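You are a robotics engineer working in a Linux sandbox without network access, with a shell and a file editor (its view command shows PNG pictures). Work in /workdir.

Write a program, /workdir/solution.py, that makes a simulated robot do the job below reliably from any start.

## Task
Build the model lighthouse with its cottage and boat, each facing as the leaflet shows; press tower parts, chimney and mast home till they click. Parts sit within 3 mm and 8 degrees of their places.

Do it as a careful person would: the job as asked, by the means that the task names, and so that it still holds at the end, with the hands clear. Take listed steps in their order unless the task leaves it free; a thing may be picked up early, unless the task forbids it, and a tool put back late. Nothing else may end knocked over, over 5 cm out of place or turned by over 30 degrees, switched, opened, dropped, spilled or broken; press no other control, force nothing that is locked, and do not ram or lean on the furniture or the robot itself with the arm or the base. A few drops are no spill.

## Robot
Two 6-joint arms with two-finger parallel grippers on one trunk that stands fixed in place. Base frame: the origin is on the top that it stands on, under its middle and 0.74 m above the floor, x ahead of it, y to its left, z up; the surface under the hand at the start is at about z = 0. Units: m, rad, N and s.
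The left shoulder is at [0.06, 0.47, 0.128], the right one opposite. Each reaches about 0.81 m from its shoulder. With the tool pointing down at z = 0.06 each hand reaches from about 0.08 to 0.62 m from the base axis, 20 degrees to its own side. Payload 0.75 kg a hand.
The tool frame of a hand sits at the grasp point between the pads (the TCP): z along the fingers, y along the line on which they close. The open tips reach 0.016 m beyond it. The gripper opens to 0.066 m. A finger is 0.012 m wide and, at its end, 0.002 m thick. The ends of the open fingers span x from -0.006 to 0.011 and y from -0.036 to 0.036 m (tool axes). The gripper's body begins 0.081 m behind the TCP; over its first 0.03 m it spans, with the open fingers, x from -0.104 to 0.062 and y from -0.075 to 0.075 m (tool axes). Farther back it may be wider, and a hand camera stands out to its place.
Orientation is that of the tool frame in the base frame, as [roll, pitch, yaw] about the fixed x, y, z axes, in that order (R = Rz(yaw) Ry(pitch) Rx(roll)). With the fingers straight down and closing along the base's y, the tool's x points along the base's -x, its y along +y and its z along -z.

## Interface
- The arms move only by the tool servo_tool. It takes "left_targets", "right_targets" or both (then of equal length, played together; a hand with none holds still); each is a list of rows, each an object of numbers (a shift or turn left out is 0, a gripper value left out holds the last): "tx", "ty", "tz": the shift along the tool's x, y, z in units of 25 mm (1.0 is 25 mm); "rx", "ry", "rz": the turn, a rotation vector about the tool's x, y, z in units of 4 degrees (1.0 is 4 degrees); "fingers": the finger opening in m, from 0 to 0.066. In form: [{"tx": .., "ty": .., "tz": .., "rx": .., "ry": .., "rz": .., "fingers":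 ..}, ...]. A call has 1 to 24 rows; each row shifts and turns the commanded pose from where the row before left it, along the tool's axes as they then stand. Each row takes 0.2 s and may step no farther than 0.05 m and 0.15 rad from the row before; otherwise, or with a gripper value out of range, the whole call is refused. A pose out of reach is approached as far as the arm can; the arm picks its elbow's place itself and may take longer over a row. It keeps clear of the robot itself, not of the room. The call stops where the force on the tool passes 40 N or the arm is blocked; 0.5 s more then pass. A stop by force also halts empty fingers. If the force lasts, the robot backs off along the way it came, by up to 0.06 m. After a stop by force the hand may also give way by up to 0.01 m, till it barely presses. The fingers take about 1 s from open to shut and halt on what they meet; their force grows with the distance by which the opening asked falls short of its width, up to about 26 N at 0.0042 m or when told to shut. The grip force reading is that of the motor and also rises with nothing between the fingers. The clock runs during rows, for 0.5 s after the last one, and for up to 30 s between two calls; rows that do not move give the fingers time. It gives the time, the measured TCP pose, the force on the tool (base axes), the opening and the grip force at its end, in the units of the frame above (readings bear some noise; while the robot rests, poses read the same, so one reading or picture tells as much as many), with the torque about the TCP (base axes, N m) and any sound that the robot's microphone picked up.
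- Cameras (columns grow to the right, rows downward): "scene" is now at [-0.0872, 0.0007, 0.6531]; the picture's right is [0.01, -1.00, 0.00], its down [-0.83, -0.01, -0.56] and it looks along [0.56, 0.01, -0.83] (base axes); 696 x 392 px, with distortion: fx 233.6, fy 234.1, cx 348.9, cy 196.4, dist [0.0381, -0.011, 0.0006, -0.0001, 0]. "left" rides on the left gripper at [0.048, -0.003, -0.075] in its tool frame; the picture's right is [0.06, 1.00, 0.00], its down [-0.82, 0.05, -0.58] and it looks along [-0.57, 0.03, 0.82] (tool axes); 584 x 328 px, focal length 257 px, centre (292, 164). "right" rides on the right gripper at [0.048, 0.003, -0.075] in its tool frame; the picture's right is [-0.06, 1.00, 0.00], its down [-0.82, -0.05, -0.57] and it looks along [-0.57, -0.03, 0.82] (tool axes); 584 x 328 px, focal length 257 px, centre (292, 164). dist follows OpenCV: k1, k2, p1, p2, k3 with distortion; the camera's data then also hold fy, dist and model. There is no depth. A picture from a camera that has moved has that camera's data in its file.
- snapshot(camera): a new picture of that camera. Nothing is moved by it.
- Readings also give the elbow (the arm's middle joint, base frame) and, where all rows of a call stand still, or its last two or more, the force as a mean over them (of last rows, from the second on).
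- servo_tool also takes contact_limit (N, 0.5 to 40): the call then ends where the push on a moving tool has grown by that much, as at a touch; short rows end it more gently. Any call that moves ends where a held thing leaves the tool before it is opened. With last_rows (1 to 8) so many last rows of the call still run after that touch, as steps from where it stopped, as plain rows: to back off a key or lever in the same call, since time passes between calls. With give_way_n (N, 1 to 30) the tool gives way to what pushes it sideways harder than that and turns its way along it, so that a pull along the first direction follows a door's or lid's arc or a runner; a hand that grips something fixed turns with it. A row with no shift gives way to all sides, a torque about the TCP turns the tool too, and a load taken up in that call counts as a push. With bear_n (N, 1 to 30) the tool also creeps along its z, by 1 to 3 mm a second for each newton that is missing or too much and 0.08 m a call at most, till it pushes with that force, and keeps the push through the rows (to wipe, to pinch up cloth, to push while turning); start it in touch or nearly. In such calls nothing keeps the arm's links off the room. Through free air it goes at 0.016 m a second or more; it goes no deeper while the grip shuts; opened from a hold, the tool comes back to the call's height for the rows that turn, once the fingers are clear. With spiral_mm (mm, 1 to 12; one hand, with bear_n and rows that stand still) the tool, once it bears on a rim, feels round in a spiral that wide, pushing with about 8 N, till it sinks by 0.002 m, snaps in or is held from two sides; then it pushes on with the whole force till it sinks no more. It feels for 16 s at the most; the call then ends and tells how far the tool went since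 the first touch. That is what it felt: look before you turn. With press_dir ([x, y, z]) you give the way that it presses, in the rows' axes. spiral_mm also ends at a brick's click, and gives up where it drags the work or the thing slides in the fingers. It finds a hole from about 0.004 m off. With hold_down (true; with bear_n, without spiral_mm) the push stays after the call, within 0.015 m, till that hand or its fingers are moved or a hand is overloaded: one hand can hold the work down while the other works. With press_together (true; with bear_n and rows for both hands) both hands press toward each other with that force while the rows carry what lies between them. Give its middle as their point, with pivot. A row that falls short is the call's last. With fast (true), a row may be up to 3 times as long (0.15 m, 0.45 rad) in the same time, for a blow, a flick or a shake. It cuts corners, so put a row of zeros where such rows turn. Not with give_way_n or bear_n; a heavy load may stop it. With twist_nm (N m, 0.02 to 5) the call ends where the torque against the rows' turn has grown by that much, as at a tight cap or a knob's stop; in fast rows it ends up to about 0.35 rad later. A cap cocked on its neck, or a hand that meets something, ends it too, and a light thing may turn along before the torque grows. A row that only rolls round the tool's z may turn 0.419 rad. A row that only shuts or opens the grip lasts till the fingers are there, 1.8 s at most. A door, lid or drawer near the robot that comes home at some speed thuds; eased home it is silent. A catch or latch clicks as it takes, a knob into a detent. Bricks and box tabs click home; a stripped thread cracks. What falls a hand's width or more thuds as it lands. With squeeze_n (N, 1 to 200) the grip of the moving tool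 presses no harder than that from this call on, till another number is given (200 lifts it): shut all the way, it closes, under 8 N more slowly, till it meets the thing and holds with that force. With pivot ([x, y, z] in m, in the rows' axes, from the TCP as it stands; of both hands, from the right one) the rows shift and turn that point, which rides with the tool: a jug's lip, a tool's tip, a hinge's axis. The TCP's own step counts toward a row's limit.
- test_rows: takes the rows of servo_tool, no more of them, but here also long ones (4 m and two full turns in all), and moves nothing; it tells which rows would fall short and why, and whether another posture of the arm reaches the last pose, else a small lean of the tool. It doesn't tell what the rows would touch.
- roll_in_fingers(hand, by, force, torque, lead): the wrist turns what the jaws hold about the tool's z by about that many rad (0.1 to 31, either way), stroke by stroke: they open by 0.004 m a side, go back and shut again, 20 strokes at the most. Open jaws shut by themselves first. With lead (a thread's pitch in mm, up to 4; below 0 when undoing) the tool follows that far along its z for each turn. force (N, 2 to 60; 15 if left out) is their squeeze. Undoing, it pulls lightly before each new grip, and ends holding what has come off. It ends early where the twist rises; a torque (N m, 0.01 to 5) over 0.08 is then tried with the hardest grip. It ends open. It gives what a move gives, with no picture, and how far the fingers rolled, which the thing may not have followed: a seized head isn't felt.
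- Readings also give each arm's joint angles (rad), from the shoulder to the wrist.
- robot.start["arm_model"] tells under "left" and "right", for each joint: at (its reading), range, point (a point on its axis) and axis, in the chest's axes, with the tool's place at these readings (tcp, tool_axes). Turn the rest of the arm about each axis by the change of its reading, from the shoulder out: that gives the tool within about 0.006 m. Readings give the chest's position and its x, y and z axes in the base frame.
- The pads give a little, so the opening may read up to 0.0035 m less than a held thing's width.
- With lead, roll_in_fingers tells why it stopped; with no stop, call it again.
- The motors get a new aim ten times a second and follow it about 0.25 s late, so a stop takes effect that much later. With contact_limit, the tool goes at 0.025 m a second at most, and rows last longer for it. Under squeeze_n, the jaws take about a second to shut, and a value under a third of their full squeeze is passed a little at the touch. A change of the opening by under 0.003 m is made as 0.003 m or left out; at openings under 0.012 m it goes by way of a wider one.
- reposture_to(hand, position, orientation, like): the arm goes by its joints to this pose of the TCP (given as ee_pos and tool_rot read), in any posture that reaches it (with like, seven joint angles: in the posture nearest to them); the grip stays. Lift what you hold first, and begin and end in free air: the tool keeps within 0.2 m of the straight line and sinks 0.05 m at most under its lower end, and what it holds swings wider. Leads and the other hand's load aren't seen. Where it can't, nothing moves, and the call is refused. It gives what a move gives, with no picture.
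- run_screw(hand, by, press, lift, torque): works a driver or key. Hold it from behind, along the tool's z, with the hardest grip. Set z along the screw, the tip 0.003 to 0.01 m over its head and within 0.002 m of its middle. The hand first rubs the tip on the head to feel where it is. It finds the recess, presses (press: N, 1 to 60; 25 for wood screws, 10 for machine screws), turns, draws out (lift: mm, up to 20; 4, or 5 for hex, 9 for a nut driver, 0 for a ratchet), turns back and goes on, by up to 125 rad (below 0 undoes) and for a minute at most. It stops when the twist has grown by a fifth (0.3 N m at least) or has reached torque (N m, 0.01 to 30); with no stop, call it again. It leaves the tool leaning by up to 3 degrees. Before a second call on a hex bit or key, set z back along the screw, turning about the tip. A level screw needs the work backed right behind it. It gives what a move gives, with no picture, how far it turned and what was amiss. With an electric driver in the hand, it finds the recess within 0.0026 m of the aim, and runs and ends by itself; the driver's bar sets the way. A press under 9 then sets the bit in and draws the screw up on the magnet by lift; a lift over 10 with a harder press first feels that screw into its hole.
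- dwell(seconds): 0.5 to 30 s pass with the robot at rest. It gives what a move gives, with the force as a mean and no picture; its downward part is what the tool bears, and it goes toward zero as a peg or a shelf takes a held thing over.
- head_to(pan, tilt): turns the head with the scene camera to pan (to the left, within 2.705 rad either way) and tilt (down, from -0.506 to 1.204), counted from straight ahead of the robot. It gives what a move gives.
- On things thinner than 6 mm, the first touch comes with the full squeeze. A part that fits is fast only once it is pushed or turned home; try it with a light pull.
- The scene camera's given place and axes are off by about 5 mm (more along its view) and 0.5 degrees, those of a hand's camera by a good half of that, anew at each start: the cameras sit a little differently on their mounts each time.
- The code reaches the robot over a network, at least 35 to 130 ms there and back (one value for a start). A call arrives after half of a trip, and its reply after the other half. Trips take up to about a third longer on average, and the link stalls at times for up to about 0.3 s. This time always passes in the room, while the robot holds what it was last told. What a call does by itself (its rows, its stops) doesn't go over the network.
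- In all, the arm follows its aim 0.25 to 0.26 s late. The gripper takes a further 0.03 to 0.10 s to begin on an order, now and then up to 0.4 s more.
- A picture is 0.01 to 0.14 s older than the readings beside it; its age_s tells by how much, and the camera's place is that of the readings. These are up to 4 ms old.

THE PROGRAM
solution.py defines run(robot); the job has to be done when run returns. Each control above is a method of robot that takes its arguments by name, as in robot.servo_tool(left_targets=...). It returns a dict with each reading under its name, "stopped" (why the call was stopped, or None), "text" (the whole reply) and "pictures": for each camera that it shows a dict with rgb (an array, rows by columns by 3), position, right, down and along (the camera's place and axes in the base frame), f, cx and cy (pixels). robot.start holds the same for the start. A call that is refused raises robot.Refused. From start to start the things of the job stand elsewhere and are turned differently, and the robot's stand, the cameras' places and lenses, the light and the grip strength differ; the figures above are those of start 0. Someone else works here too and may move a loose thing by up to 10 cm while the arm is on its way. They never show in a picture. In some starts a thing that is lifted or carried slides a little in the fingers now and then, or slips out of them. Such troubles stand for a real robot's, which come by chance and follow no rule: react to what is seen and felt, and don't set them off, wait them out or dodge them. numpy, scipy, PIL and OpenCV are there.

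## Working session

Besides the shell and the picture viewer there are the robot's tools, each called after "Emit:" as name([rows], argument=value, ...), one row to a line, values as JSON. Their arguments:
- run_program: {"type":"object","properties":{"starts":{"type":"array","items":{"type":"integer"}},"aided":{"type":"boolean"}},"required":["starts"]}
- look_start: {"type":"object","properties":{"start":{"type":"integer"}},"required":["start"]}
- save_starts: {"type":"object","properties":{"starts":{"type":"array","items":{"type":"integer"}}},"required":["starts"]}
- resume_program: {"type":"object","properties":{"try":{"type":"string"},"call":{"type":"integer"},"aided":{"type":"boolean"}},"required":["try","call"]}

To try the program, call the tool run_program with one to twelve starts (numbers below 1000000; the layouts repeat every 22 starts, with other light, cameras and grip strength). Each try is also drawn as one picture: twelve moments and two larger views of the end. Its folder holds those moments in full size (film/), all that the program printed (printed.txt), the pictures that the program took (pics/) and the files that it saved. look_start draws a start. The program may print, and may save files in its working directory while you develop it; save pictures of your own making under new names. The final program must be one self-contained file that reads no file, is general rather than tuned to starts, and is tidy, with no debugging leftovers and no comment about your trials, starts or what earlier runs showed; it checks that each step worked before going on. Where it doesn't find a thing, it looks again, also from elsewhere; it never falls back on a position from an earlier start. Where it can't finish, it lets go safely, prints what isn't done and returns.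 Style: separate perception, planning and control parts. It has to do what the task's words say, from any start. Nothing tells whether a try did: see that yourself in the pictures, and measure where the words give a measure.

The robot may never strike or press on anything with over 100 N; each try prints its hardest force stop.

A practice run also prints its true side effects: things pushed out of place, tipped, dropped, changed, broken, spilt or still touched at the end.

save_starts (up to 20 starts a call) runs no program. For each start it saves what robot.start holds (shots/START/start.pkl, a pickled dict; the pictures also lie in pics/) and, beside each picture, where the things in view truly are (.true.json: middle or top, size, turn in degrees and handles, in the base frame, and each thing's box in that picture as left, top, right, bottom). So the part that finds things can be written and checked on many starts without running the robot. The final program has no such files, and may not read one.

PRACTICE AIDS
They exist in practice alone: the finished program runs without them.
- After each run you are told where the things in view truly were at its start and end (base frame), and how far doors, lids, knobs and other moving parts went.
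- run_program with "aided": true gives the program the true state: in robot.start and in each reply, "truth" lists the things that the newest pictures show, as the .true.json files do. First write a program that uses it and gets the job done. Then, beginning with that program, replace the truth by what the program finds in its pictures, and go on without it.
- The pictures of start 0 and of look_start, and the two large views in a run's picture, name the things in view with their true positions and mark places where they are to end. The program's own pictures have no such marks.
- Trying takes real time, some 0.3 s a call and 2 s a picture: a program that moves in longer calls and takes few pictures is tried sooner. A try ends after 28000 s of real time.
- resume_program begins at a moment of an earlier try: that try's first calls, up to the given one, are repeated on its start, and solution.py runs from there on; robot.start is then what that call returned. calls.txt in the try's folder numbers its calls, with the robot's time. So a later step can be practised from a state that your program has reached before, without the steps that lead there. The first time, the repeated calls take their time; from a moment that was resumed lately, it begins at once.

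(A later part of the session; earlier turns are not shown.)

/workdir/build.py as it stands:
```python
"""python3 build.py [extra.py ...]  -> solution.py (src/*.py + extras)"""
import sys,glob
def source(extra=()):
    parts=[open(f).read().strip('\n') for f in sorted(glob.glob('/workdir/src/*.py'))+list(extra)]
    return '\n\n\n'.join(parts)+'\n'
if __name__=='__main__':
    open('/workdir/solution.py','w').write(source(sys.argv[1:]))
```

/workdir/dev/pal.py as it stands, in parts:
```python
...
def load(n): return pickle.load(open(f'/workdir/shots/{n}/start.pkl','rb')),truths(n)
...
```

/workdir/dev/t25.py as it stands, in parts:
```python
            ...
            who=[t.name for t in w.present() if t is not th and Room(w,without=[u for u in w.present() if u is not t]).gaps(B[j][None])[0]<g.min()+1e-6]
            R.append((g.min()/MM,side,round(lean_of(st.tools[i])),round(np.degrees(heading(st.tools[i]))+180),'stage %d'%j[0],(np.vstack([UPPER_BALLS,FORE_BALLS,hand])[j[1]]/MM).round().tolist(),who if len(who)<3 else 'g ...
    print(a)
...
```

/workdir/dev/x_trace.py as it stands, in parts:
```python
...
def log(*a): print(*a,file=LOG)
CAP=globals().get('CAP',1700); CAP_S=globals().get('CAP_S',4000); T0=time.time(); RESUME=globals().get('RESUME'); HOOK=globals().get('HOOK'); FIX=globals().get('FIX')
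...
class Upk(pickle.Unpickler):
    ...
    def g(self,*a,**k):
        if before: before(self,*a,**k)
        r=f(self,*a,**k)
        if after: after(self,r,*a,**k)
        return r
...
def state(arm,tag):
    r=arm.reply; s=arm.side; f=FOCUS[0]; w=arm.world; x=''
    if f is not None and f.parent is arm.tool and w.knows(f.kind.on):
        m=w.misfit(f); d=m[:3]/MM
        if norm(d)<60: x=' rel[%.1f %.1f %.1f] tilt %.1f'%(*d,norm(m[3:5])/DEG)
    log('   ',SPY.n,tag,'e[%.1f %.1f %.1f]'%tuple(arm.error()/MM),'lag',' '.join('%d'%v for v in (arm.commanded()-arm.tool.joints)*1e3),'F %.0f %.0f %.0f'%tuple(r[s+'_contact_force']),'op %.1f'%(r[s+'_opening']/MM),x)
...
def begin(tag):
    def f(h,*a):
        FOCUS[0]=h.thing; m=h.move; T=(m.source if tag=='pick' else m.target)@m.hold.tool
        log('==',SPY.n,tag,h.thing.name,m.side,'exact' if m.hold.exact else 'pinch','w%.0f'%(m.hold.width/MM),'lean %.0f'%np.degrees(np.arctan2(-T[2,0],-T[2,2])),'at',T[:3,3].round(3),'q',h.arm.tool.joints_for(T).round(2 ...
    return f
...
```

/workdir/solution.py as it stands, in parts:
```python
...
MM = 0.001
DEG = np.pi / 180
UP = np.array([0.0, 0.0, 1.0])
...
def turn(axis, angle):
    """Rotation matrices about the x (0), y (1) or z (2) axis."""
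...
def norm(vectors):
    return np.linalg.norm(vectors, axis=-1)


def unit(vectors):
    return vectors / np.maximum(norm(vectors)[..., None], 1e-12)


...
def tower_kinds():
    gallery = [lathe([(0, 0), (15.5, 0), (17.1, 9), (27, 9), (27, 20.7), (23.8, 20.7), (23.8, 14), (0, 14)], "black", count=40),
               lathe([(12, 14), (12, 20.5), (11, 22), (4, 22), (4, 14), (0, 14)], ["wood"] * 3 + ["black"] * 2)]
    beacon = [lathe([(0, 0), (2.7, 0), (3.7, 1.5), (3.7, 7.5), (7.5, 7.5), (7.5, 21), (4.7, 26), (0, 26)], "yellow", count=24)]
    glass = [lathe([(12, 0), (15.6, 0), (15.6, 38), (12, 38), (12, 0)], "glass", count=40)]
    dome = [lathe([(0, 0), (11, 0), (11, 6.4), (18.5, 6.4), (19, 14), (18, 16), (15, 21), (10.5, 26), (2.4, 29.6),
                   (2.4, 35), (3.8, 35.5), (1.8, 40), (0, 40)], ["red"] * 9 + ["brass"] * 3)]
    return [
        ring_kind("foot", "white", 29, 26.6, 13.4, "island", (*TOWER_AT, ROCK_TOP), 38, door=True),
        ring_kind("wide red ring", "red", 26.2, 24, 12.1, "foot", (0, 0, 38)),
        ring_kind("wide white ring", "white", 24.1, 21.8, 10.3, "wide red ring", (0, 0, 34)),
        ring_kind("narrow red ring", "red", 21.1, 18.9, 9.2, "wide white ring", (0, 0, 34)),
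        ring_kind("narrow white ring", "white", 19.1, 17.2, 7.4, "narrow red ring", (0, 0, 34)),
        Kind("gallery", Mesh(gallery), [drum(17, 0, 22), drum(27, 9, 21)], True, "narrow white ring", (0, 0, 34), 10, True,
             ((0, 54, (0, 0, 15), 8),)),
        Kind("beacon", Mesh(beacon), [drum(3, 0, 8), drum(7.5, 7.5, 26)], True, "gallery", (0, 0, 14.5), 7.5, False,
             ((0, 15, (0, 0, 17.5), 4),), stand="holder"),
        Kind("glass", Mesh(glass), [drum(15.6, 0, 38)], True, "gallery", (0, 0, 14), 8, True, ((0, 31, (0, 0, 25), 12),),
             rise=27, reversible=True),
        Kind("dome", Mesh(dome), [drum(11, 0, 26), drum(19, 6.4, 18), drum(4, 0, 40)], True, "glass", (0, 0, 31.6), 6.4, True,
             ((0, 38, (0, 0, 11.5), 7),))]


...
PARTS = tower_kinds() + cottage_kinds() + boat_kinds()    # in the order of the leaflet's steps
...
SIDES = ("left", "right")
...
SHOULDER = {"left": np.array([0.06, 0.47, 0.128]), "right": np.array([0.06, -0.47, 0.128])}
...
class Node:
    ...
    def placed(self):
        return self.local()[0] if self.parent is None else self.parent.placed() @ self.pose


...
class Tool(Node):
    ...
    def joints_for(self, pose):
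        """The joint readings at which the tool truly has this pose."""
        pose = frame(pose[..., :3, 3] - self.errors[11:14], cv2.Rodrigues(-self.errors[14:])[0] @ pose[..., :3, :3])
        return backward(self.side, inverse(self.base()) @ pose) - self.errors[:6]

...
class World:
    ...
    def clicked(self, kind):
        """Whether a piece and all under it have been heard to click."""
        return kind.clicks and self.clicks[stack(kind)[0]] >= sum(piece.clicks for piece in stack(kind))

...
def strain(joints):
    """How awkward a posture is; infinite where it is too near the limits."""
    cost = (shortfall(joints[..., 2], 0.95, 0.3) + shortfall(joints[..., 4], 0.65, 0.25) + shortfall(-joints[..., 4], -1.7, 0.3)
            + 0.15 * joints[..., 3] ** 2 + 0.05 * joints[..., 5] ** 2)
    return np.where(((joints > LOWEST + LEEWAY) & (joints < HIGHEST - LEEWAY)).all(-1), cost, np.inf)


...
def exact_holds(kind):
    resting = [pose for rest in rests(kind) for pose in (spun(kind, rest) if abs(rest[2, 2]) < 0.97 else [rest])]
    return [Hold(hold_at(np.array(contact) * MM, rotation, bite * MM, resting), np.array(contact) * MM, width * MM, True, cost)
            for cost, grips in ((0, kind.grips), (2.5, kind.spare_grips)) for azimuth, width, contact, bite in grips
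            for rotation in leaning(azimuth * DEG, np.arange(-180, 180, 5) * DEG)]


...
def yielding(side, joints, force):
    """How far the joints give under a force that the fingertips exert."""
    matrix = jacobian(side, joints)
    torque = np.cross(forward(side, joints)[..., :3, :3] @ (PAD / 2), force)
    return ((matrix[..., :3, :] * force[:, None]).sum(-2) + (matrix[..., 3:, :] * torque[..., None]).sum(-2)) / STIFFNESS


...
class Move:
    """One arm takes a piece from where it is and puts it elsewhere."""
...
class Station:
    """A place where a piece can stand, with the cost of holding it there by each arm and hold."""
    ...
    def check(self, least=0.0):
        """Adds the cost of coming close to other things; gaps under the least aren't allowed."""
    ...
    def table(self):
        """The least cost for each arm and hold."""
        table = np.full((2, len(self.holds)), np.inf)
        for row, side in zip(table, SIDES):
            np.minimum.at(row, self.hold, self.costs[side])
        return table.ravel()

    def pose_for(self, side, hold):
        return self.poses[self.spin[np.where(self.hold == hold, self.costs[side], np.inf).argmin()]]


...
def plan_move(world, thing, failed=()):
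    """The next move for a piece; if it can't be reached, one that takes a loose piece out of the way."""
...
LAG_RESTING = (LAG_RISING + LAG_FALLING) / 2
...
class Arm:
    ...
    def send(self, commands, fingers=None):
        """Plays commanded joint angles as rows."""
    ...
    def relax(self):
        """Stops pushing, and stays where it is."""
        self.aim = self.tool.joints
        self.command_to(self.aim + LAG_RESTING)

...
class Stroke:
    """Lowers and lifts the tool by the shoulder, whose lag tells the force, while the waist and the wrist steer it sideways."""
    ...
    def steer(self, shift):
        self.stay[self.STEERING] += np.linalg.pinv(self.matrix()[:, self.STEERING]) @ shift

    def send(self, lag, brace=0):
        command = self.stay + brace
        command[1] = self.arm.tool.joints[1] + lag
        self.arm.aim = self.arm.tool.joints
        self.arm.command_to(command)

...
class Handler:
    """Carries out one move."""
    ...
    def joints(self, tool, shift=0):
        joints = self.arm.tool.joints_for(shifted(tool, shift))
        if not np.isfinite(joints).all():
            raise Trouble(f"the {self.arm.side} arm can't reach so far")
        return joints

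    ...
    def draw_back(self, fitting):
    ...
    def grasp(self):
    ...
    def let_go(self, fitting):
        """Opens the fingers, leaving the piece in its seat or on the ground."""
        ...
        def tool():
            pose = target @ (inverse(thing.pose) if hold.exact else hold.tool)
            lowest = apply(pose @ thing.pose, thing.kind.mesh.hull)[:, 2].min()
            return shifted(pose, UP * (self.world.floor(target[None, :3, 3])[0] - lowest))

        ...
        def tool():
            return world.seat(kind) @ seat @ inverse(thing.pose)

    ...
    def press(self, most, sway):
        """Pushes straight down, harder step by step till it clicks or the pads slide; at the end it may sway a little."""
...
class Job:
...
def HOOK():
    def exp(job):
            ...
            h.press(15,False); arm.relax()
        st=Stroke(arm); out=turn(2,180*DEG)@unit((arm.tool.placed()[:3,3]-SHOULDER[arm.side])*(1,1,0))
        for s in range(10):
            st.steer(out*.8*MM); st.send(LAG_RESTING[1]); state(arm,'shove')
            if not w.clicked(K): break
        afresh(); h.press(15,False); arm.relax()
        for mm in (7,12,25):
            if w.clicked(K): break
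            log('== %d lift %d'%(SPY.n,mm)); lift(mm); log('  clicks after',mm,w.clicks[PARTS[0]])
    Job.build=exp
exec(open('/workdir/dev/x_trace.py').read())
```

```bash
cd /workdir && cat src/60_room.py src/64_holds.py
```

```text
# ======================================================================================
# Planning: what is in the way
# ======================================================================================

FAR = 0.04    # wider gaps aren't told apart
LEEWAY = np.array([0.1, 0.07, 0.1, 0.2, 0.08, 0.2])    # plans keep so far from the limits of the joints

# Balls that fill the links of an arm: x, y, z and radius
UPPER_BALLS = np.array([(0, 0, z, 28) for z in (100, 140, 180, 220, 255)] + [(0, 0, 290, 48), (60, 0, 300, 56)]) * MM
FORE_BALLS = np.array([(0, 0, 55, 45), (0, 0, 105, 34), (0, 0, 150, 34), (0, 0, 200, 38), (0, 0, 250, 38), (0, 0, 300, 42)]) * MM
HAND_BALLS = np.array([(0, 0, -165, 40), (0, 0, -130, 40), (-82, 0, -115, 32), (-50, 0, -122, 30)] + [
    (x, y * side, z, radius) for x, y, z, radius in ((46, 9, -90, 20), (0, 22, -105, 32), (0, 57, -98, 26))
    for side in (1, -1)]) * MM
FINGER_BALLS = np.array([(2.5 + x * side, y, z, radius) for side in (1, -1) for x, y, z, radius in (
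    (5, 1, 15, 1), (5, 2, 9, 2.5), (5.5, 3.5, 0, 4), (6, 5.5, -12, 6), (7, 8, -27, 9), (8, 11, -45, 12), (8, 14, -65, 16))]) * MM


def hand_balls(opening):
    finger = FINGER_BALLS + (0, opening / 2, 0, 0)
    return np.vstack([HAND_BALLS, finger, finger * (1, -1, 1, 1)])


@lru_cache
def piece_balls(kind):
    points = kind.mesh.scatter(50)[0]
    return np.c_[points, np.full(len(points), 0.15 * kind.mesh.radius)]


def carried(pose, balls):
    centres = apply(pose, balls[:, :3])
    return np.concatenate([centres, np.broadcast_to(balls[:, 3:], centres.shape[:-1] + (1,))], -1)


def arm_balls(tool, joints, hand):
    """The balls of an arm at these joint readings; hand are those that ride with the tool."""
    return np.concatenate([carried(link, balls) for link, balls in zip(tool.links_at(joints), (UPPER_BALLS, FORE_BALLS, hand))], -2)


def arm_solids(tool):
    upper, fore, hand = tool.links_at(tool.joints)
    return [block(70, 90, 0, 335, pose=upper), block(84, 100, -45, 340, radius=40, pose=fore),
            block(170, 150, -170, -70, (-20, 0), 40, hand), block(40, 100, -70, 18, pose=hand)]


class Room:
    """Everything that one arm has to keep clear of."""

    def __init__(self, world, without=(), arm=None):
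        self.ground, self.groups = world.ground, []
        for thing in world.present():
            if thing not in without:
                self.add([(thing.placed() @ pose, half, radius) for pose, half, radius in thing.kind.solids])
        for shoulder in SHOULDER.values():
            self.add([drum(110, 0, 90, shoulder[:2] / MM)])
        if arm is not None:
            self.add(arm_solids(world.tools[arm]))

    def add(self, solids):
        middles = np.array([pose[:3, 3] for pose, _, _ in solids])
        extents = np.array([np.abs(pose[:3, :3]) @ half for pose, half, _ in solids])
        self.groups.append(((middles - extents).min(0), (middles + extents).max(0),
                            [(inverse(pose), half, radius) for pose, half, radius in solids]))

    def gaps(self, balls):
        """How far each ball is from the nearest obstacle."""
        points, radii = balls[..., :3].reshape(-1, 3), balls[..., 3].ravel()
        distances = np.minimum(self.ground.distance(points), FAR + radii)
        lows, highs = points.T - distances, points.T + distances
        for low, high, solids in self.groups:
            near = np.flatnonzero(((highs > low[:, None]) & (lows < high[:, None])).all(0))
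            for to_solid, half, radius in solids if len(near) else ():
                outside = np.abs(apply(to_solid, points[near])) - half
                beside = norm(np.maximum(outside[:, :2] + radius, 0)) - radius
                distances[near] = np.minimum(distances[near], np.hypot(np.maximum(beside, 0), np.maximum(outside[:, 2], 0)))
        return (distances - radii).reshape(balls.shape[:-1])


def riding_balls(world, side):
    """The balls of a hand as it is now, and of what it holds."""
    held = [carried(thing.pose, piece_balls(thing.kind)) for thing in world.held(side)]
    return np.vstack([hand_balls(world.openings[side]), *held])


def shortfall(value, wanted, span):
    return (np.maximum(wanted - value, 0) / span) ** 2


def strain(joints):
    """How awkward a posture is; infinite where it is too near the limits."""
    cost = (shortfall(joints[..., 2], 0.95, 0.3) + shortfall(joints[..., 4], 0.65, 0.25) + shortfall(-joints[..., 4], -1.7, 0.3)
            + 0.15 * joints[..., 3] ** 2 + 0.05 * joints[..., 5] ** 2)
    return np.where(((joints > LOWEST + LEEWAY) & (joints < HIGHEST - LEEWAY)).all(-1), cost, np.inf)


# ======================================================================================
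# Planning: paths
# ======================================================================================

TRAVEL = np.array([0.5, 0.5, 0.4, 0.2, 0.2, 0.1])    # about so far the hand moves with each radian of a joint


def between(start, end, step=0.012):
    return np.linspace(start, end, int(np.abs(end - start) @ TRAVEL / step) + 2)


def plan_path(world, side, goal, margin=0.02):
    """Joint angles to go through to reach the goal. The margin is kept except close to both ends."""
    tool, room, hand = world.tools[side], Room(world, world.held(side), OTHER[side]), riding_balls(world, side)
    ends = arm_balls(tool, np.array([tool.joints, goal]), hand)
    end_gaps = room.gaps(ends)

    def free(path):
        balls = arm_balls(tool, path, hand)
        needed = (end_gaps[:, None] + 0.25 * norm(balls[..., :3] - ends[:, None, :, :3])).min(0)
        return (room.gaps(balls) > np.minimum(needed, margin) - 2 * MM).all(1)

    if free(between(tool.joints, goal)).all():
        return [goal]
    random = np.random.default_rng(0)
    for scatter in (0.5, 1, 2):
        nodes = tool.joints + np.clip(random.uniform(-0.3, 1.3, (150, 1)), 0, 1) * (goal - tool.joints)
        nodes += scatter * random.random((150, 1)) * random.normal((0, -0.6, 0.2, 0, 0, 0), (0.25, 0.4, 0.5, 0.3, 0.4, 0.2), (150, 6))
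        nodes = np.vstack([tool.joints, goal, nodes[within_range(nodes) & free(nodes)][:70]])
        lengths, checked = norm((nodes[:, None] - nodes) * TRAVEL) + 0.03, set()
        for _ in range(400):
            total, next_node = dijkstra(lengths, indices=1, return_predecessors=True)
            if np.isinf(total[0]):
                break
            route = [0]
            while route[-1] != 1:
                route.append(next_node[route[-1]])
            for a, b in zip(route, route[1:]):
                if (a, b) not in checked and not free(between(nodes[a], nodes[b])).all():
                    lengths[a, b] = lengths[b, a] = np.inf
                    break
                checked.add((a, b))
            else:
                return list(nodes[route[1:]])
    if margin > 0.008:
        return plan_path(world, side, goal, margin / 2)
    raise Trouble(f"there is no free path for the {side} arm")


# ======================================================================================
# Planning: viewpoints
# ======================================================================================

CLEAR_RAY = np.array([-0.42, 0, 0.907])    # in the tool frame: along it the hand's camera looks out between open fingertips


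def plan_view(world, sides, target, distance, merit, margin=0.025):
    """The arm and the joint angles for a look at a target; merit rates lines of sight. None if there is no way."""
    azimuths, leans = np.meshgrid(np.arange(0, 360, 15) * DEG, np.arange(-40, 56, 7.5) * DEG)
    rotations = np.tile(leaning(azimuths.ravel(), leans.ravel()), (3, 1, 1))
    scales = np.repeat([1, 1.25, 1.6], azimuths.size)
    sights = rotations @ CLEAR_RAY
    eyes = target - sights * (distance * scales)[:, None]
    best = (np.inf, None)
    for side in sides:
        tool, room = world.tools[side], Room(world, world.held(side), OTHER[side] if world.held(OTHER[side]) else None)
        joints = tool.joints_for(frame(eyes - rotations @ world.mounts[side][:3, 3], rotations))
        cost = 0.3 * strain(joints) + 2 * (scales - 1) - merit(sights) + 0.5 * norm((joints - tool.joints) * TRAVEL)
        fit = np.flatnonzero(np.isfinite(cost))
        if len(fit):
            clear = room.gaps(arm_balls(tool, joints[fit], riding_balls(world, side))).min(1) > margin
            line = np.linspace(eyes[fit], target - sights[fit] * 0.06, 16, axis=1)
            hidden = room.gaps(np.pad(line, ((0, 0), (0, 0), (0, 1)), constant_values=0.008)).min(1) < 0
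            cost = np.where(clear, cost[fit] + 3 * hidden, np.inf)
            if cost.min() < best[0]:
                best = (cost.min(), (side, joints[fit[cost.argmin()]]))
    return best[1]
# ======================================================================================
# Planning: grasps and regrasps
# ======================================================================================

STIFFNESS = np.array([50, 370, 330, 40, 145, 40])   # of the joints, in N m / rad
PAD = np.array([2.5, 0, 16]) * MM                   # the middle of the fingers' ends in the tool frame
TIP_CORNERS = PAD + np.array([(-6, 0, 0), (6, 0, 0)]) * MM
STEEPEST = 62 * DEG
REGRASP = 4                                         # the cost of one more move


@dataclass(eq=False)
class Hold:
    """A way to grip a piece."""
    tool: np.ndarray        # in the piece's frame
    contact: np.ndarray     # likewise, midway between the pads
    width: float
    exact: bool             # the piece stays as it is when the fingers close
    cost: float


def level_from_above(upward):
    """Whether a tool points down enough and closes level; upward is the vertical in the tool's frame."""
    return (upward[..., 2] < -np.cos(STEEPEST)) & (np.abs(upward[..., 1]) < 0.14)


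def hold_at(contact, rotation, bite, resting):
    """The tool's pose with a contact so far behind the fingertips, raised to keep them off the ground in all resting poses."""
    tool = frame(contact - rotation @ (PAD - UP * bite), rotation)
    for rest in resting:
        if level_from_above(rest[2, :3] @ rotation):
            tool = shifted(tool, rest[2, :3] * max(2.2 * MM - apply(rest @ tool, TIP_CORNERS)[:, 2].min(), 0))
    return tool


@lru_cache
def exact_holds(kind):
    resting = [pose for rest in rests(kind) for pose in (spun(kind, rest) if abs(rest[2, 2]) < 0.97 else [rest])]
    return [Hold(hold_at(np.array(contact) * MM, rotation, bite * MM, resting), np.array(contact) * MM, width * MM, True, cost)
            for cost, grips in ((0, kind.grips), (2.5, kind.spare_grips)) for azimuth, width, contact, bite in grips
            for rotation in leaning(azimuth * DEG, np.arange(-180, 180, 5) * DEG)]


def pinches(kind, pose):
    """Rough holds from all round, in the middle and at the near end, good enough to shift a piece on the ground."""
    pose, middle = spun(kind, pose)[0], np.array(kind.grips[0][2]) * MM
    rest, hull = shifted(pose, -UP * apply(pose, kind.mesh.hull)[:, 2].min()), kind.mesh.hull - middle
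    holds = []
    for azimuth in np.arange(0, 360, 10) * DEG:
        ahead, across = turn(2, azimuth).T[:2] @ pose[:3, :3]
        width, near = 2 * np.abs(hull @ across).max(), (hull @ ahead).min() + 0.015
        for shift in ([0, near] if near < -0.005 else [0]) if width < WIDE_OPEN - 0.006 else []:
            contact = middle + shift * ahead
            holds += [Hold(hold_at(contact, rotation, 3 * MM, [rest]), contact, width, False, 1.5 - 60 * shift)
                      for rotation in pose[:3, :3].T @ leaning(azimuth, np.array([0, 20, 35, 42, 47, 50, 53, 56]) * DEG)]
    return holds


def opening_for(width, fitting=False):
    return min(width + (0.009 if fitting else 0.016), WIDE_OPEN)


def approach(kind, tool, fitting):
    """The shifts from a tool's pose at a piece to the station just over it, and to the one clear of it."""
    back = -tool[..., :3, 2]
    over = UP * ((kind.rise + 14) if fitting else 20) * MM
    return over, over + (0.04 * back if fitting else 0.025 * back + 0.03 * UP)


def yielding(side, joints, force):
    """How far the joints give under a force that the fingertips exert."""
    matrix = jacobian(side, joints)
    torque = np.cross(forward(side, joints)[..., :3, :3] @ (PAD / 2), force)
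    return ((matrix[..., :3, :] * force[:, None]).sum(-2) + (matrix[..., 3:, :] * torque[..., None]).sum(-2)) / STIFFNESS


def spun(kind, pose):
    """The poses of a piece that differ from this one only by its symmetry, as far as they suit a level grip."""
    if not kind.round:
        return pose @ frame(rotation=turn(2, np.arange(kind.fold) * 2 * np.pi / kind.fold))
    angles = np.arange(0, 360, 10) * DEG if abs(pose[2, 2]) > 0.97 else np.arctan2(pose[2, 1], pose[2, 0]) + np.array([0, np.pi])
    poses = pose @ frame(rotation=turn(2, angles))
    if kind.reversible and pose[2, 2] < 0.97:
        return np.r_[poses, poses @ frame(2 * kind.mesh.middle, turn(1, np.pi))]
    return poses


@dataclass
class Move:
    """One arm takes a piece from where it is and puts it elsewhere."""
    thing: Thing
    side: str
    hold: Hold
    source: np.ndarray      # the poses of the piece; a round one is turned about its axis to suit the hold
    target: np.ndarray
    final: bool             # the target is its seat


class Station:
    """A place where a piece can stand, with the cost of holding it there by each arm and hold."""

    def __init__(self, world, thing, holds, pose, fitting=False):
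        self.world, self.thing, self.holds, self.fitting, self.checked = world, thing, holds, fitting, False
        self.poses = spun(thing.kind, pose)
        held, exact = np.array([hold.tool for hold in holds]), np.array([hold.exact for hold in holds])
        as_it_lies = (self.poses[:, 2, :3] @ spun(thing.kind, thing.placed())[0, 2, :3] > 0.99) & (not fitting)
        self.hold, self.spin = np.nonzero(level_from_above(self.poses[:, 2, :3] @ held[:, :3, :3]) & (exact[:, None] | as_it_lies))
        self.tools = self.poses[self.spin] @ held[self.hold]
        self.shifts = [0 * UP, *approach(thing.kind, self.tools, fitting)]
        self.joints = {side: np.array([world.tools[side].joints_for(shifted(self.tools, shift)) for shift in self.shifts])
                       for side in SIDES}
        self.costs = {side: self.posture_costs(side) + np.array([hold.cost for hold in holds])[self.hold] for side in SIDES}

    def posture_costs(self, side):
        joints = self.joints[side]
        lean = np.arctan2(-self.tools[:, 2, 0], -self.tools[:, 2, 2])
        cost = strain(joints).max(0) + np.where(np.ptp(joints, axis=0).max(1) < 0.9, 0, np.inf)
        cost += ((lean - 22 * DEG) / ((30 if self.fitting else 50) * DEG)) ** 2
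        if self.fitting and self.thing.kind.clicks:
            cost += (norm(yielding(side, joints[0], -20 * UP)) / 0.045) ** 2
        return np.where(np.isfinite(cost), cost, np.inf)

    def check(self, least=0.0):
        """Adds the cost of coming close to other things; gaps under the least aren't allowed."""
        room, widths = Room(self.world, without=[self.thing]), np.array([hold.width for hold in self.holds])[self.hold].round(3)
        for side in SIDES:
            for width in np.unique(widths[np.isfinite(self.costs[side])]):
                some = np.flatnonzero(np.isfinite(self.costs[side]) & (widths == width))
                joints = self.joints[side][:, some]
                hand = np.vstack([hand_balls(opening_for(width, self.fitting)), hand_balls(width)[len(HAND_BALLS):]])
                balls = arm_balls(self.world.tools[side], np.r_[joints, [joints[1:].mean(0)]], hand)
                gaps = room.gaps(balls).min(0)
                wanted = 3 * MM + 0.35 * balls[0, ..., 3]
                load = room.gaps(carried(shifted(self.poses[self.spin[some]], self.shifts[2][some]), piece_balls(self.thing.kind))).min(1)
                self.costs[side][some] += np.where((gaps.min(1) > least) & (load > 0), shortfall(gaps, wanted, wanted).sum(1)
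                                                   + shortfall(load, 0.015, 0.015), np.inf)
        self.checked = True

    def table(self):
        """The least cost for each arm and hold."""
        table = np.full((2, len(self.holds)), np.inf)
        for row, side in zip(table, SIDES):
            np.minimum.at(row, self.hold, self.costs[side])
        return table.ravel()

    def pose_for(self, side, hold):
        return self.poses[self.spin[np.where(self.hold == hold, self.costs[side], np.inf).argmin()]]


def free_spots(world, thing, count=14):
    """Level places on the table and the trays, spread over the arms' reach, where a piece can be put with room around it."""
    places, radius = ground_grid(0.01), thing.kind.mesh.radius
    reaches = np.array([norm((places - SHOULDER[side])[:, :2]) for side in SIDES])
    keep = world.ground.firm(places, radius + 0.04) & (reaches.min(0) > 0.33) & (reaches.min(0) < 0.7)
    places, shared = places[keep], reaches.max(0)[keep] < 0.72
    places[:, 2] = world.floor(places)
    room = Room(world, without=[thing])
    ring = np.c_[turn(2, np.arange(12) * 30 * DEG)[:, 0] * (radius + 0.008), np.full(12, MM)]
    even = room.gaps(carried(frame(places + 0.008 * UP), np.r_[ring, ring * (0.5, 0.5, 1, 1)])).min(1) > 0.006
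    even &= np.ptp(world.floor((places[:, None] + ring[:, :3]).reshape(-1, 3)).reshape(len(places), -1), axis=1) == 0
    even &= places[:, 2] < SEA_TOP * MM / 2
    places, shared = places[even], shared[even]
    space = room.gaps(carried(frame(places + 0.03 * UP), ring * (1.5, 1.5, 1, 0))).mean(1)
    spots, apart = [], np.full(len(places), 0.15)
    while len(spots) < count and len(places) and apart.max() > 0.02:
        spots.append(places[(apart * (1 + shared) * space ** 2).argmax()])
        apart = np.minimum(apart, norm(places - spots[-1]))
    return spots


def spare_stations(world, thing, holds, resting, suitable=lambda spot: True):
    return [Station(world, thing, holds, shifted(pose, spot)) for spot in filter(suitable, free_spots(world, thing))
            for rest in resting for pose in orientations(thing.kind, rest, 30)]


def nearest_rest(kind, pose):
    """The resting pose that has the same side down as this pose."""
    return max(rests(kind), key=lambda rest: -abs(rest[2, 2] - pose[2, 2]) if kind.round else rest[2, :3] @ pose[2, :3])


def first_move(source, ways, goals, penalties=0):
    """The cost and the first move of the cheapest chain from the source, maybe by way of other stations, to one of the goals."""
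    stations = [source, *ways, *goals]
    tables = np.array([station.table() for station in stations]) + penalties
    while True:
        to_go = np.where(np.arange(len(stations)) > len(ways), 0, np.inf)
        for _ in range(4):
            to_go = np.minimum(to_go, REGRASP + (tables + (tables + to_go[:, None]).min(0)).min(1))
        if np.isinf(to_go[0]):
            return np.inf, None
        holds, chain, onward = [], [0], (tables + to_go[:, None]).min(0)
        while to_go[chain[-1]]:
            holds.append((tables[chain[-1]] + onward).argmin())
            chain.append((tables[:, holds[-1]] + to_go).argmin())
        unchecked = [index for index in chain if not stations[index].checked]
        if not unchecked:
            side, hold = divmod(holds[0], len(source.holds))
            side, target = SIDES[side], stations[chain[1]]
            return to_go[0], Move(source.thing, side, source.holds[hold], source.pose_for(side, hold),
                                  target.pose_for(side, hold), target.fitting)
        for index in unchecked:
            stations[index].check()
            tables[index] = stations[index].table() + penalties


def shunned(holds, failed):
    """Extra costs for the holds that are like those of moves that have failed."""
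    axes = np.array([hold.tool[:3, 2] for hold in holds])
    costs = np.zeros((len(SIDES), len(holds)))
    for move in failed:
        costs[SIDES.index(move.side)] += 1.5 * (axes @ move.hold.tool[:3, 2] > 0.99)
    return costs.ravel()


def stable_rests(kind):
    """The resting poses in which a piece can be left; the beacon stands upright only in its holder."""
    return rests(kind)[1:2] if kind.stand == "holder" else [
        rest for rest in rests(kind) if (np.abs(np.abs(rest[2, :3]).max() - 1) < 0.01 and not (kind.lathed and rest[2, 2] < -0.9))]


def move_to_seat(world, thing, failed):
    """The next move that brings a piece toward its seat: straight there, or to another place if no one hold does well.

    A piece whose facing matters is first stood up, so that it can be seen.
    """
    kind, pose, holds = thing.kind, thing.placed(), exact_holds(thing.kind)

    def goals():
        if kind.facings > 1 and not thing.upright() and not world.on_peg(thing):
            return spare_stations(world, thing, holds, rests(kind)[:1])
        return [Station(world, thing, holds, world.seat(kind), True)]

    cost, move = first_move(Station(world, thing, holds, pose), [], goals(), shunned(holds, failed))
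    if cost < 2 * REGRASP + 3 or world.on_peg(thing):
        return move
    holds, resting = holds + pinches(kind, pose), stable_rests(kind)
    ways = spare_stations(world, thing, holds, resting[:1] if thing.upright() else resting)
    return first_move(Station(world, thing, holds, pose), ways, goals(), shunned(holds, failed))[1]


def move_aside(world, thing, place):
    """A move that takes a piece well away from a place."""
    holds = exact_holds(thing.kind)
    goals = spare_stations(world, thing, holds, [nearest_rest(thing.kind, thing.placed())], lambda spot: norm(spot - place) > 0.24)
    return first_move(Station(world, thing, holds, thing.placed()), [], goals)[1]


def plan_move(world, thing, failed=()):
    """The next move for a piece; if it can't be reached, one that takes a loose piece out of the way."""
    move, place = move_to_seat(world, thing, failed), thing.middle()
    for other in world.near(place, 0.22):
        if move is None and other is not thing and other.kind.on and other.parent is None:
            other.lost = True
            helps = move_to_seat(world, thing, failed) is not None
            other.lost = False
            move = move_aside(world, other, place) if helps else None
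    if move is None:
        raise Trouble(f"no arm can bring the {thing.name} to its place")
    return move


def plan_onward(world, move, seat):
    """The rest of a move, with the piece just as the fingers now have it: to its seat if wanted and possible, else to the ground."""
    thing, side = move.thing, move.side
    hold = Hold(inverse(thing.pose), move.hold.contact, move.hold.width, True, 0)
    for resting in [None] * seat + [stable_rests(thing.kind)[:1], rests(thing.kind), [thing.placed()]]:
        stations = [Station(world, thing, [hold], world.seat(thing.kind), True)] if resting is None else spare_stations(
            world, thing, [hold], [lying(thing.kind, -rest[2, :3]) for rest in resting])
        for station in stations:
            station.check(-3 * MM)
        best = min(stations, key=lambda station: station.costs[side].min(initial=np.inf), default=None)
        if best and np.isfinite(best.costs[side].min(initial=np.inf)):
            return Move(thing, side, hold, move.source, best.pose_for(side, 0), best.fitting)
    raise Trouble(f"there is no place to put the {thing.name} down")
```

```bash
cd /workdir && cat src/55_world.py; sed -n 120,160p src/20_shapes.py; sed -n 266,323p src/20_shapes.py; python3 - <<'E'
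import pickle
s,L=pickle.load(open('/workdir/runs/024_start2/log.pkl','rb'))
for j in s['arm_model']['right']['joints'] if 'joints' in s['arm_model']['right'] else s['arm_model']['right'].items(): print(j)
E
```

```text
# ======================================================================================
# Perception: the world
# ======================================================================================

def reading(reply, side):
    return frame(reply[side + "_ee_pos"], Rotation.from_euler("xyz", reply[side + "_tool_rot"]).as_matrix())


def joints_in(reply, side):
    """The joint angles; the pose is read more finely than the joints are."""
    coarse, fine = np.delete(reply[side + "_joint angles"], 2), backward(side, reading(reply, side))
    return fine if np.abs(fine - coarse).max() < 0.03 else coarse


@dataclass(eq=False)
class Shot:
    """A hand camera's picture with the state of its arm."""
    view: View
    side: str
    joints: np.ndarray
    qualities: dict = field(default_factory=dict)    # of the fit of each thing
    absent: list = field(default_factory=list)       # the things that should show plainly, but don't

    def sight(self, target):
        return unit(target - self.view.pose[:3, 3])


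class Ground:
    """A map of the table: how far each place is from its edge, and from clutter that lies on it."""

    CELL, CLUTTER_TOP = 0.005, 0.15

    def __init__(self):
        self.low = WORKSPACE[0] - WORKSPACE[1] - 0.2
        self.shape = np.rint(2 * (WORKSPACE[1] + 0.2) / self.CELL).astype(int)
        self.inland, self.room = np.ones(self.shape), np.ones(self.shape)

    def survey(self, view, things, middle):
        """Maps the table that has these things on it and reaches to the middle."""
        places = np.pad(np.moveaxis(np.indices(self.shape), 0, -1) * self.CELL + self.low, ((0, 0), (0, 0), (0, 1)))
        pixels = view.pixels(places)
        seen = view.lookup(view.usable, pixels)
        known = seen & view.lookup(view.cover([apply(thing.placed(), thing.kind.mesh.hull) for thing in things], 2), pixels)
        tones = view.lookup(view.tones(), pixels) - PALETTE["table"][:3]
        bare = opened(seen & (norm(tones / (0.12, 0.16, 1)) < 1), 3)
        regions = cv2.connectedComponents((bare | known).astype("u1"))[1]
        low = view.lookup(view.cover([apply(thing.placed(), thing.kind.mesh.hull) for thing in things if thing.kind.mesh.high[2] < 0.02]), pixels)
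        cells = np.argwhere((regions == regions[self.cells(middle[None])]) & (bare | low))
        table = cv2.fillConvexPoly(np.zeros(self.shape, "u1"), cv2.convexHull(cells[:, ::-1].astype("i4")), 1)
        self.inland = cv2.distanceTransform(table, cv2.DIST_L2, 5) * self.CELL
        own = (np.min([norm(places - SHOULDER[side]) for side in SIDES], 0) < 0.24) | (places[..., 0] < 0.15)
        clutter = opened((self.inland > 0) & seen & ~bare & ~known & ~own, 13)
        clutter |= np.abs(places[..., 1]) > WORKSPACE[1, 1] + 0.12
        self.room = np.minimum(cv2.distanceTransform((~clutter).astype("u1"), cv2.DIST_L2, 5) * self.CELL, 1)

    def cells(self, points):
        return tuple(np.clip(np.rint((points[:, :2] - self.low) / self.CELL).astype(int), 0, self.shape - 1).T)

    def distance(self, points):
        """How far points are from the table and the clutter on it."""
        return np.minimum(points[:, 2], np.hypot(self.room[self.cells(points)], np.maximum(points[:, 2] - self.CLUTTER_TOP, 0)))

    def firm(self, points, margin):
        return self.inland[self.cells(points)] > margin


def opened(mask, width):
    """The parts of a mask that are at least so many cells wide."""
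    return cv2.morphologyEx(mask.astype("u1"), cv2.MORPH_OPEN, cv2.getStructuringElement(cv2.MORPH_ELLIPSE, (width, width))) > 0


class World:
    """What is known about the things on the table, the arms and their cameras."""

    def __init__(self, start):
        self.belief, self.things, self.ground = Belief(), {}, Ground()
        self.tools = {side: Tool(self.belief, side, joints_in(start, side)) for side in SIDES}
        self.openings = {side: start[side + "_opening"] for side in SIDES}
        self.clicks = Counter()    # for the lowest piece of each stack: the joints that have snapped home and not popped out
        self.site = PARTS[0]       # the lowest piece of the stack that is being built
        self.mounts = {side: inverse(reading(start, side)) @ View(start["pictures"][side]).pose for side in SIDES}
        self.cameras = {side: Node(self.belief, self.mounts[side], MOUNT_DOUBT, self.tools[side]) for side in SIDES}

    def put(self, name, kind, pose, covariance, beside=None):
        """Enters a thing, or gives a known one a fresh place. The covariance may be relative to another node."""
        if name not in self.things:
            self.things[name] = Thing(self.belief, name, kind, pose, covariance)
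        thing = self.things[name]
        thing.pose, thing.parent, thing.lost = pose if beside is None else inverse(beside.placed()) @ pose, beside, False
        self.belief.reset(thing.slots, np.zeros((6, 6)))
        self.belief.attach(thing, None, covariance)
        return thing

    def loosen(self, thing, noise):
        """Allows for a thing having shifted by so much (base frame)."""
        self.belief.attach(thing, thing.parent, noise)

    def hear(self, reply):
        sounds = reply.get("heard") or ""
        self.clicks[self.site] += sounds.count("snap")
        self.clicks[self.site if self.clicks[self.site] else PARTS[0]] -= sounds.count("pop")
        return reply

    def clicked(self, kind):
        """Whether a piece and all under it have been heard to click."""
        return kind.clicks and self.clicks[stack(kind)[0]] >= sum(piece.clicks for piece in stack(kind))

    def present(self):
        return [thing for thing in self.things.values() if thing.known()]

    def knows(self, name):
        return name in self.things and self.things[name].known()

    def held(self, side):
        return [thing for thing in self.present() if thing.parent is self.tools[side]]

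    def near(self, place, reach):
        """The things within reach of a place, nearest first."""
        distances = {thing: norm(thing.middle() - place) - thing.kind.mesh.radius for thing in self.present()}
        return sorted((thing for thing in distances if distances[thing] < reach), key=distances.get)

    def seat(self, kind):
        """Where a piece belongs."""
        return self.things[kind.on].placed() @ frame(np.array(kind.seat) * MM)

    def own_seat(self, thing):
        """Of the poses in which a piece sits in its place, the one nearest to how it is turned now."""
        kind = thing.kind
        seats = self.seat(kind) @ frame(rotation=turn(2, np.arange(0, 360, 1 if kind.round else 360 / kind.fold) * DEG))
        if kind.reversible:
            seats = np.r_[seats, seats @ frame(2 * kind.mesh.middle, turn(1, np.pi))]
        return seats[(seats[:, :3, :3] * thing.placed()[:3, :3]).sum((1, 2)).argmax()]

    def misfit(self, thing):
        """How far the lower end of a piece is from its place, and how far the piece is tilted and turned."""
        place, seat = self.seat(thing.kind)[:3, 3], self.own_seat(thing)
        return np.r_[apply(thing.placed() @ inverse(seat), place) - place, difference(thing.placed(), seat)[3:]]

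    def sits(self, thing, height=2.6 * MM):
        """Whether a piece is on its peg, no more than so high over its place."""
        miss = self.misfit(thing)
        return norm(miss[:2]) < 2.8 * MM and miss[2] < height and norm(miss[3:5]) < 6 * DEG and abs(miss[5]) < 7.5 * DEG

    def on_peg(self, thing):
        return self.sits(thing, (thing.kind.depth - 2) * MM)

    def reseat(self, thing, height, covariance):
        """Supposes a piece to be at a height over its place."""
        support = self.things[thing.kind.on]
        thing.pose, thing.parent = inverse(support.placed()) @ shifted(self.own_seat(thing), UP * height), support
        thing.lost = False
        self.belief.reset(thing.slots, covariance)

    def floor(self, points):
        """The height of the table, tray or island under points."""
        heights = np.zeros(len(points))
        for thing in self.present():
            for pose, half, _ in thing.kind.solids if thing.kind.name in ("tray", "island") else ():
                inside = (np.abs(apply(inverse(thing.placed() @ pose), points)[:, :2]) < half[:2]).all(1)
                heights = np.maximum(heights, (pose[2, 3] + half[2]) * inside * (half[:2].min() > 0.02))
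        return heights

    def bodies(self, without=None):
        return [(thing.kind.mesh, thing.placed()) for thing in self.present() if thing is not without]

    def take(self, picture, side):
        """Makes a shot of a hand camera's picture, with the fingers masked."""
        view, tool = View(picture), self.tools[side]
        joints = backward(side, view.pose @ inverse(self.mounts[side]))
        if np.abs(joints - tool.joints).max() < 0.05:
            tool.note(joints)
        view.pose = self.cameras[side].placed()
        view.usable &= ~view.cover([apply(tool.placed(), cloud) for cloud in finger_hulls(self.openings[side])], 2)
        return Shot(view, side, tool.joints)

    def views(self, shots):
        """The views of shots, placed by what is now known about the arms."""
        for shot in shots:
            shot.view.pose = self.tools[shot.side].at(shot.joints) @ self.cameras[shot.side].pose
        return [shot.view for shot in shots]

    def match(self, view, camera, thing, slack=0):
        """Fits a thing in a view. Gives None if it is out of sight."""
        pose, matrix = self.belief.relative(thing, camera)
        bodies = [(thing.kind.mesh, pose)] + self.bodies(thing)
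        outline = view.outline(bodies)
        if outline is None or len(outline.points) * outline.gap < 30 or outline.share < 0.2:
            return None
        prior = matrix @ self.belief.covariance @ matrix.T + view.bias(thing.kind.mesh, pose, outline) + slack
        fit = register(view, bodies, prior, outline)
        if fit is None:
            return None
        colours = colour_match(view, [(thing.kind.mesh, fit.pose)] + bodies[1:])
        found = Match(matrix, prior, difference(fit.pose, pose), fit.information, fit.quality * min(colours / 0.45, 1),
                     outline.share)
        if surprise(found.step, prior) > 30:
            found.quality = 0.0
        return found

    def sight(self, shot, thing, slack=None):
        """Fits a thing in a shot and learns from it; slack is how far it may have been shifted since it was last seen.

        Gives the quality of the fit, or None if the thing is out of sight.
        """
        view, camera = shot.view, self.cameras[shot.side]
        view.pose = camera.placed()
        found = self.match(view, camera, thing)
        if found is None:
            return None
        freer = None if slack is None else self.match(view, camera, thing, slack)
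        if freer and freer.quality > max(found.quality - 0.03, GOOD_FIT) and surprise(freer.step, found.prior) > 14:
            self.loosen(thing, slack)
            found = self.match(view, camera, thing) or found
        if found.quality > GOOD_FIT:
            self.belief.absorb(found.matrix, found.prior, found.step, found.information)
            view.pose = camera.placed()
        shot.qualities[thing.name] = found.quality
        if found.quality < POOR_FIT and found.share > 0.45:
            shot.absent.append(thing)
        return found.quality


@dataclass
class Match:
    matrix: np.ndarray          # how the thing's pose, judged from the camera, depends on the state
    prior: np.ndarray
    step: np.ndarray            # from the expected pose to the one that fits
    information: np.ndarray
    quality: float
    share: float                # how much of the thing's edges is in sight


def surprise(step, covariance):
    return step @ np.linalg.solve(covariance, step)


MOUNT_DOUBT = spread(1.6 * MM, 0.25 * DEG)
GOOD_FIT, POOR_FIT = 0.4, 0.25
        total = np.cumsum(self.areas)
        face = np.searchsorted(total, (np.arange(count) + 0.5) / count * total[-1])
        shares = np.random.default_rng(0).dirichlet((1.5, 1.5, 1.5), count)
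        return (self.corners[self.faces[face]] * shares[..., None]).sum(1), self.normals[face], self.paint[face]


def block(width, depth, low, high, at=(0, 0), radius=0.0, pose=np.eye(4)):
    """A collision solid: its frame, its half sizes and the radius of its upright edges."""
    middle = frame(np.array([*at, (low + high) / 2]) * MM)
    return pose @ middle, np.array([width, depth, high - low]) / 2 * MM, radius * MM


def drum(radius, low, high, at=(0, 0)):
    return block(2 * radius, 2 * radius, low, high, at, radius)


@dataclass(eq=False)
class Kind:
    """A piece of the kit: how it looks, where it goes and how it can be held."""
    name: str
    mesh: Mesh
    solids: list
    round: bool = False     # it looks the same at every turn about its axis
    on: str = None          # the piece that it goes onto
    seat: tuple = None      # its place in that piece's frame
    depth: float = 0        # how far it slides on
    clicks: bool = False
    grips: tuple = ()       # azimuth of the lean (degrees), width, point of contact, how far behind the fingertips
    fold: int = 1           # in so many turns about its axis it looks and fits the same
    spare_grips: tuple = () # less sure ones, for places that the others don't reach
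    facings: int = 1        # in so many turns about its axis only its details tell which way it faces
    rise: float = None      # how high over its seat it comes clear, if that is more than the depth
    reversible: bool = False    # both its ends are alike
    stand: str = None       # what it comes standing in

    def __post_init__(self):
        self.rise, self.lathed, self.large = self.rise or self.depth, self.round or self.facings > 4, self.mesh.radius > 0.1
        if self.lathed:
            self.mesh.turned = self.mesh.paint[self.mesh.sides[:, 0]] != MATERIALS.index("navy")


            Kind("peg", Mesh([round_peg(2.6, 0, 8, count=12)]), [drum(2.6, 0, 8)], True)]


PARTS = tower_kinds() + cottage_kinds() + boat_kinds()    # in the order of the leaflet's steps
KINDS = {kind.name: kind for kind in [island_kind(), *PARTS, *fixture_kinds()]}


def stack(kind):
    """The pieces from the island up to this one."""
    return [] if kind.on is None else stack(KINDS[kind.on]) + [kind]


def lying(kind, down):
    """The pose of a piece on the ground with this direction of its own pointing down."""
    rotation = turn(1, np.arccos(np.clip(-down[2], -1, 1))) @ turn(2, -np.arctan2(down[1], down[0]))
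    return frame(-UP * (kind.mesh.hull @ rotation[2]).min(), rotation)


def distinct(kind, downs, angle):
    """Those of the directions that lie at least an angle apart, allowing for the piece's symmetry."""
    kept = []
    for down in downs:
        if kind.lathed:
            down = np.array([np.hypot(*down[:2]), 0, -abs(down[2]) if kind.reversible else down[2]])
        alike = turn(2, np.arange(kind.fold) * 2 * np.pi / kind.fold) @ down
        if not kept or (alike @ np.transpose(kept)).max() < np.cos(angle):
            kept.append(down)
    return kept


@lru_cache
def rests(kind):
    """The poses in which a piece lies firmly on level ground, upright first."""
    hull = ConvexHull(kind.mesh.hull)
    cones = kind.mesh.hull[hull.simplices] - kind.mesh.middle
    volumes = np.abs(np.linalg.det(cones))
    points = kind.mesh.hull - kind.mesh.middle - volumes @ cones.sum(1) / 4 / volumes.sum()
    rocked = turn(2, np.arange(12) * 30 * DEG) @ turn(1, 16 * DEG) @ -UP
    downs = sorted(hull.equations[:, :3], key=lambda down: (points @ down).max())
    firm = [down for down in downs
            if (points @ (rocked @ lying(kind, down)[:3, :3]).T).max(0).min() > (points @ down).max() - 0.1 * MM]
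    return [lying(kind, down) for down in distinct(kind, [-UP] + firm, 25 * DEG)]


@lru_cache
def tumbles(kind):
    """Poses with every side down, as a piece has that leans on something."""
    heights = np.linspace(-1, 1, 400)
    downs = turn(2, np.arange(400) * 2.4)[:, :, 0] * np.sqrt(1 - heights ** 2)[:, None] + np.outer(heights, UP)
    return [shifted(lying(kind, down), UP * lift) for down in distinct(kind, downs, (15 if kind.lathed else 26) * DEG)
            for lift in (0, 7 * MM)]


def finger_hulls(opening):
    """Convex clouds of points in the tool frame that enclose what a hand's camera sees of its fingers."""
    wedge = [(-2.5, 0, 16), (7.5, 0, 16), (7.5, 1.5, 16), (25, 2, -60), (25, 27, -60), (-14, 2.5, -75), (-14, 90, -75)]
    bar = [(x, y, z) for x, z in ((26, -43), (32, -50), (20, -60)) for y in (6, 30)]
    return [(np.array(cloud) * MM + (0, opening / 2, 0)) * (1, side, 1) for cloud in (wedge, bar) for side in (1, -1)]
('at', [0.85748, -0.06161, 0.0, 1.41459, -0.00244, 1.80066, 0.85486])
('range', [[-3.05433, 3.05433], [-1.81514, 1.22173], [0.0, 0.0], [0.03491, 3.10669], [-3.05433, 3.05433], [-1.8326, 2.19911], [-3.05433, 3.05433]])
('point', [[0.06, -0.47, -0.048], [0.06, -0.47, 0.0], [0.06, -0.47, 0.0], [0.0868, -0.439, 0.3031], [0.2146, -0.2914, 0.3463], [0.2785, -0.2175, 0.3679], [0.2779, -0.2186, 0.2632]])
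('axis', [[0.0, 0.0, 1.0], [-0.7561, 0.6544, 0.0], [0.0, 0.0, 0.0], [-0.7561, 0.6544, 0.0], [0.639, 0.7383, 0.216], [-0.7558, 0.6548, -0.0024], [-0.0062, -0.0107, -0.9999]])
('slides', [False, False, False, False, False, False, False])
('tcp', [0.2774, -0.2197, 0.1682])
('tool_axes', [[-1.0, -0.0011, 0.0054], [-0.0012, 0.9999, -0.0107], [-0.0054, -0.0107, -0.9999]])
```

```bash
cd /workdir && cat > dev/x8.py <<'E'
# dead joint: press the ring over it directly
RESUME=('024_start2',461); CAP=900; CAP_S=1500
def FIX(job):
    w=job.world; n=w.clicks; w.clicks=Counter({PARTS[0]:n}); w.site=PARTS[0]
def side_move(w,t,show=False):
    global STEEPEST
    STEEPEST=88*DEG
    holds=exact_holds(t.kind); st=Station(w,t,holds,t.placed(),True)
    st.costs={s:strain(st.joints[s]).max(0)+np.where(np.ptp(st.joints[s],axis=0).max(1)<.9,0,np.inf)+(norm(yielding(s,st.joints[s][0],-20*UP))/.045)**2 for s in SIDES}
    st.costs={s:np.where(np.isfinite(c),c,np.inf) for s,c in st.costs.items()}
    pb=globals()['piece_balls']; globals()['piece_balls']=lambda k:np.array([[0,0,1.,0]]); st.check(); globals()['piece_balls']=pb
    tab=st.table(); i=tab.argmin(); s,hh=divmod(i,len(holds)); s=SIDES[s]; P=st.pose_for(s,hh); STEEPEST=62*DEG
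    T=P@holds[hh].tool
    if show: print(t.name,s,'cost %.1f'%tab[i],'n',np.isfinite(tab).sum(),'lean %.0f'%np.degrees(np.arctan2(-T[2,0],-T[2,2])),w.tools[s].joints_for(T).round(2))
    return Move(t,s,holds[hh],P,P,True)
def HOOK():
    def exp(job):
        w=job.world; g=w.things['gallery']; K=g.kind
        h=job.handler=Handler(job.scout,plan_move(w,g)); h.grasp(); arm=h.arm; hold=h.move.hold
        st=Stroke(arm); out=turn(2,180*DEG)@unit((arm.tool.placed()[:3,3]-SHOULDER[arm.side])*(1,1,0))
        for s in range(10):
            st.steer(out*.8*MM); st.send(LAG_RESTING[1]); state(arm,'shove')
            if not w.clicked(K): break
        h.let_go(True); h.draw_back(True)
        for name in ('wide red ring','wide white ring'):
            if w.clicked(K): break
            t=w.things[name]; h=job.handler=Handler(job.scout,side_move(w,t,True)); h.grasp()
            t.kind=dataclasses.replace(t.kind) if 0 else t.kind
            cl=w.clicked; w.clicked=lambda k:cl(K)
            h.press(24,False); h.arm.relax(); h.let_go(True); h.draw_back(True); del w.clicked
            log('  clicks after',name,w.clicks[PARTS[0]])
    Job.build=exp
exec(open('/workdir/dev/x_trace.py').read())
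E
cat dev/lib.py | head -20; cat > dev/t36.py <<'E'
import os; os.chdir('/tmp')
exec(open('/workdir/solution.py').read())
job=Upk(open('/workdir/runs/024_start2/ck0461.pkl','rb')).load(); w=job.world
for n in ('foot','wide red ring','wide white ring','narrow red ring','narrow white ring'): side_move(w,w.things[n],True)
E
python3 build.py dev/x8.py && python3 dev/t36.py
```

```text
"""loads src/*.py for offline work"""
import sys,glob,pickle,json,time,os
for _f in sorted(glob.glob('/workdir/src/*.py')): exec(compile(open(_f).read(),_f,'exec'))
exec(compile(open('/workdir/dev/aid.py').read(),'/workdir/dev/aid.py','exec'))
foot right cost 5.7 n 32 lean -55 [0.53 0.48 1.83 1.5  0.51 1.13]
wide red ring right cost 8.8 n 19 lean -65 [0.53 0.41 1.93 1.9  0.55 0.82]
wide white ring right cost 5.0 n 30 lean -80 [0.6  0.38 2.07 2.56 0.71 0.32]
narrow red ring right cost 7.9 n 33 lean -85 [0.6  0.34 2.07 2.58 0.76 0.33]
narrow white ring left cost inf n 0 lean 180 [0.93  nan  nan  nan  nan  nan]
```

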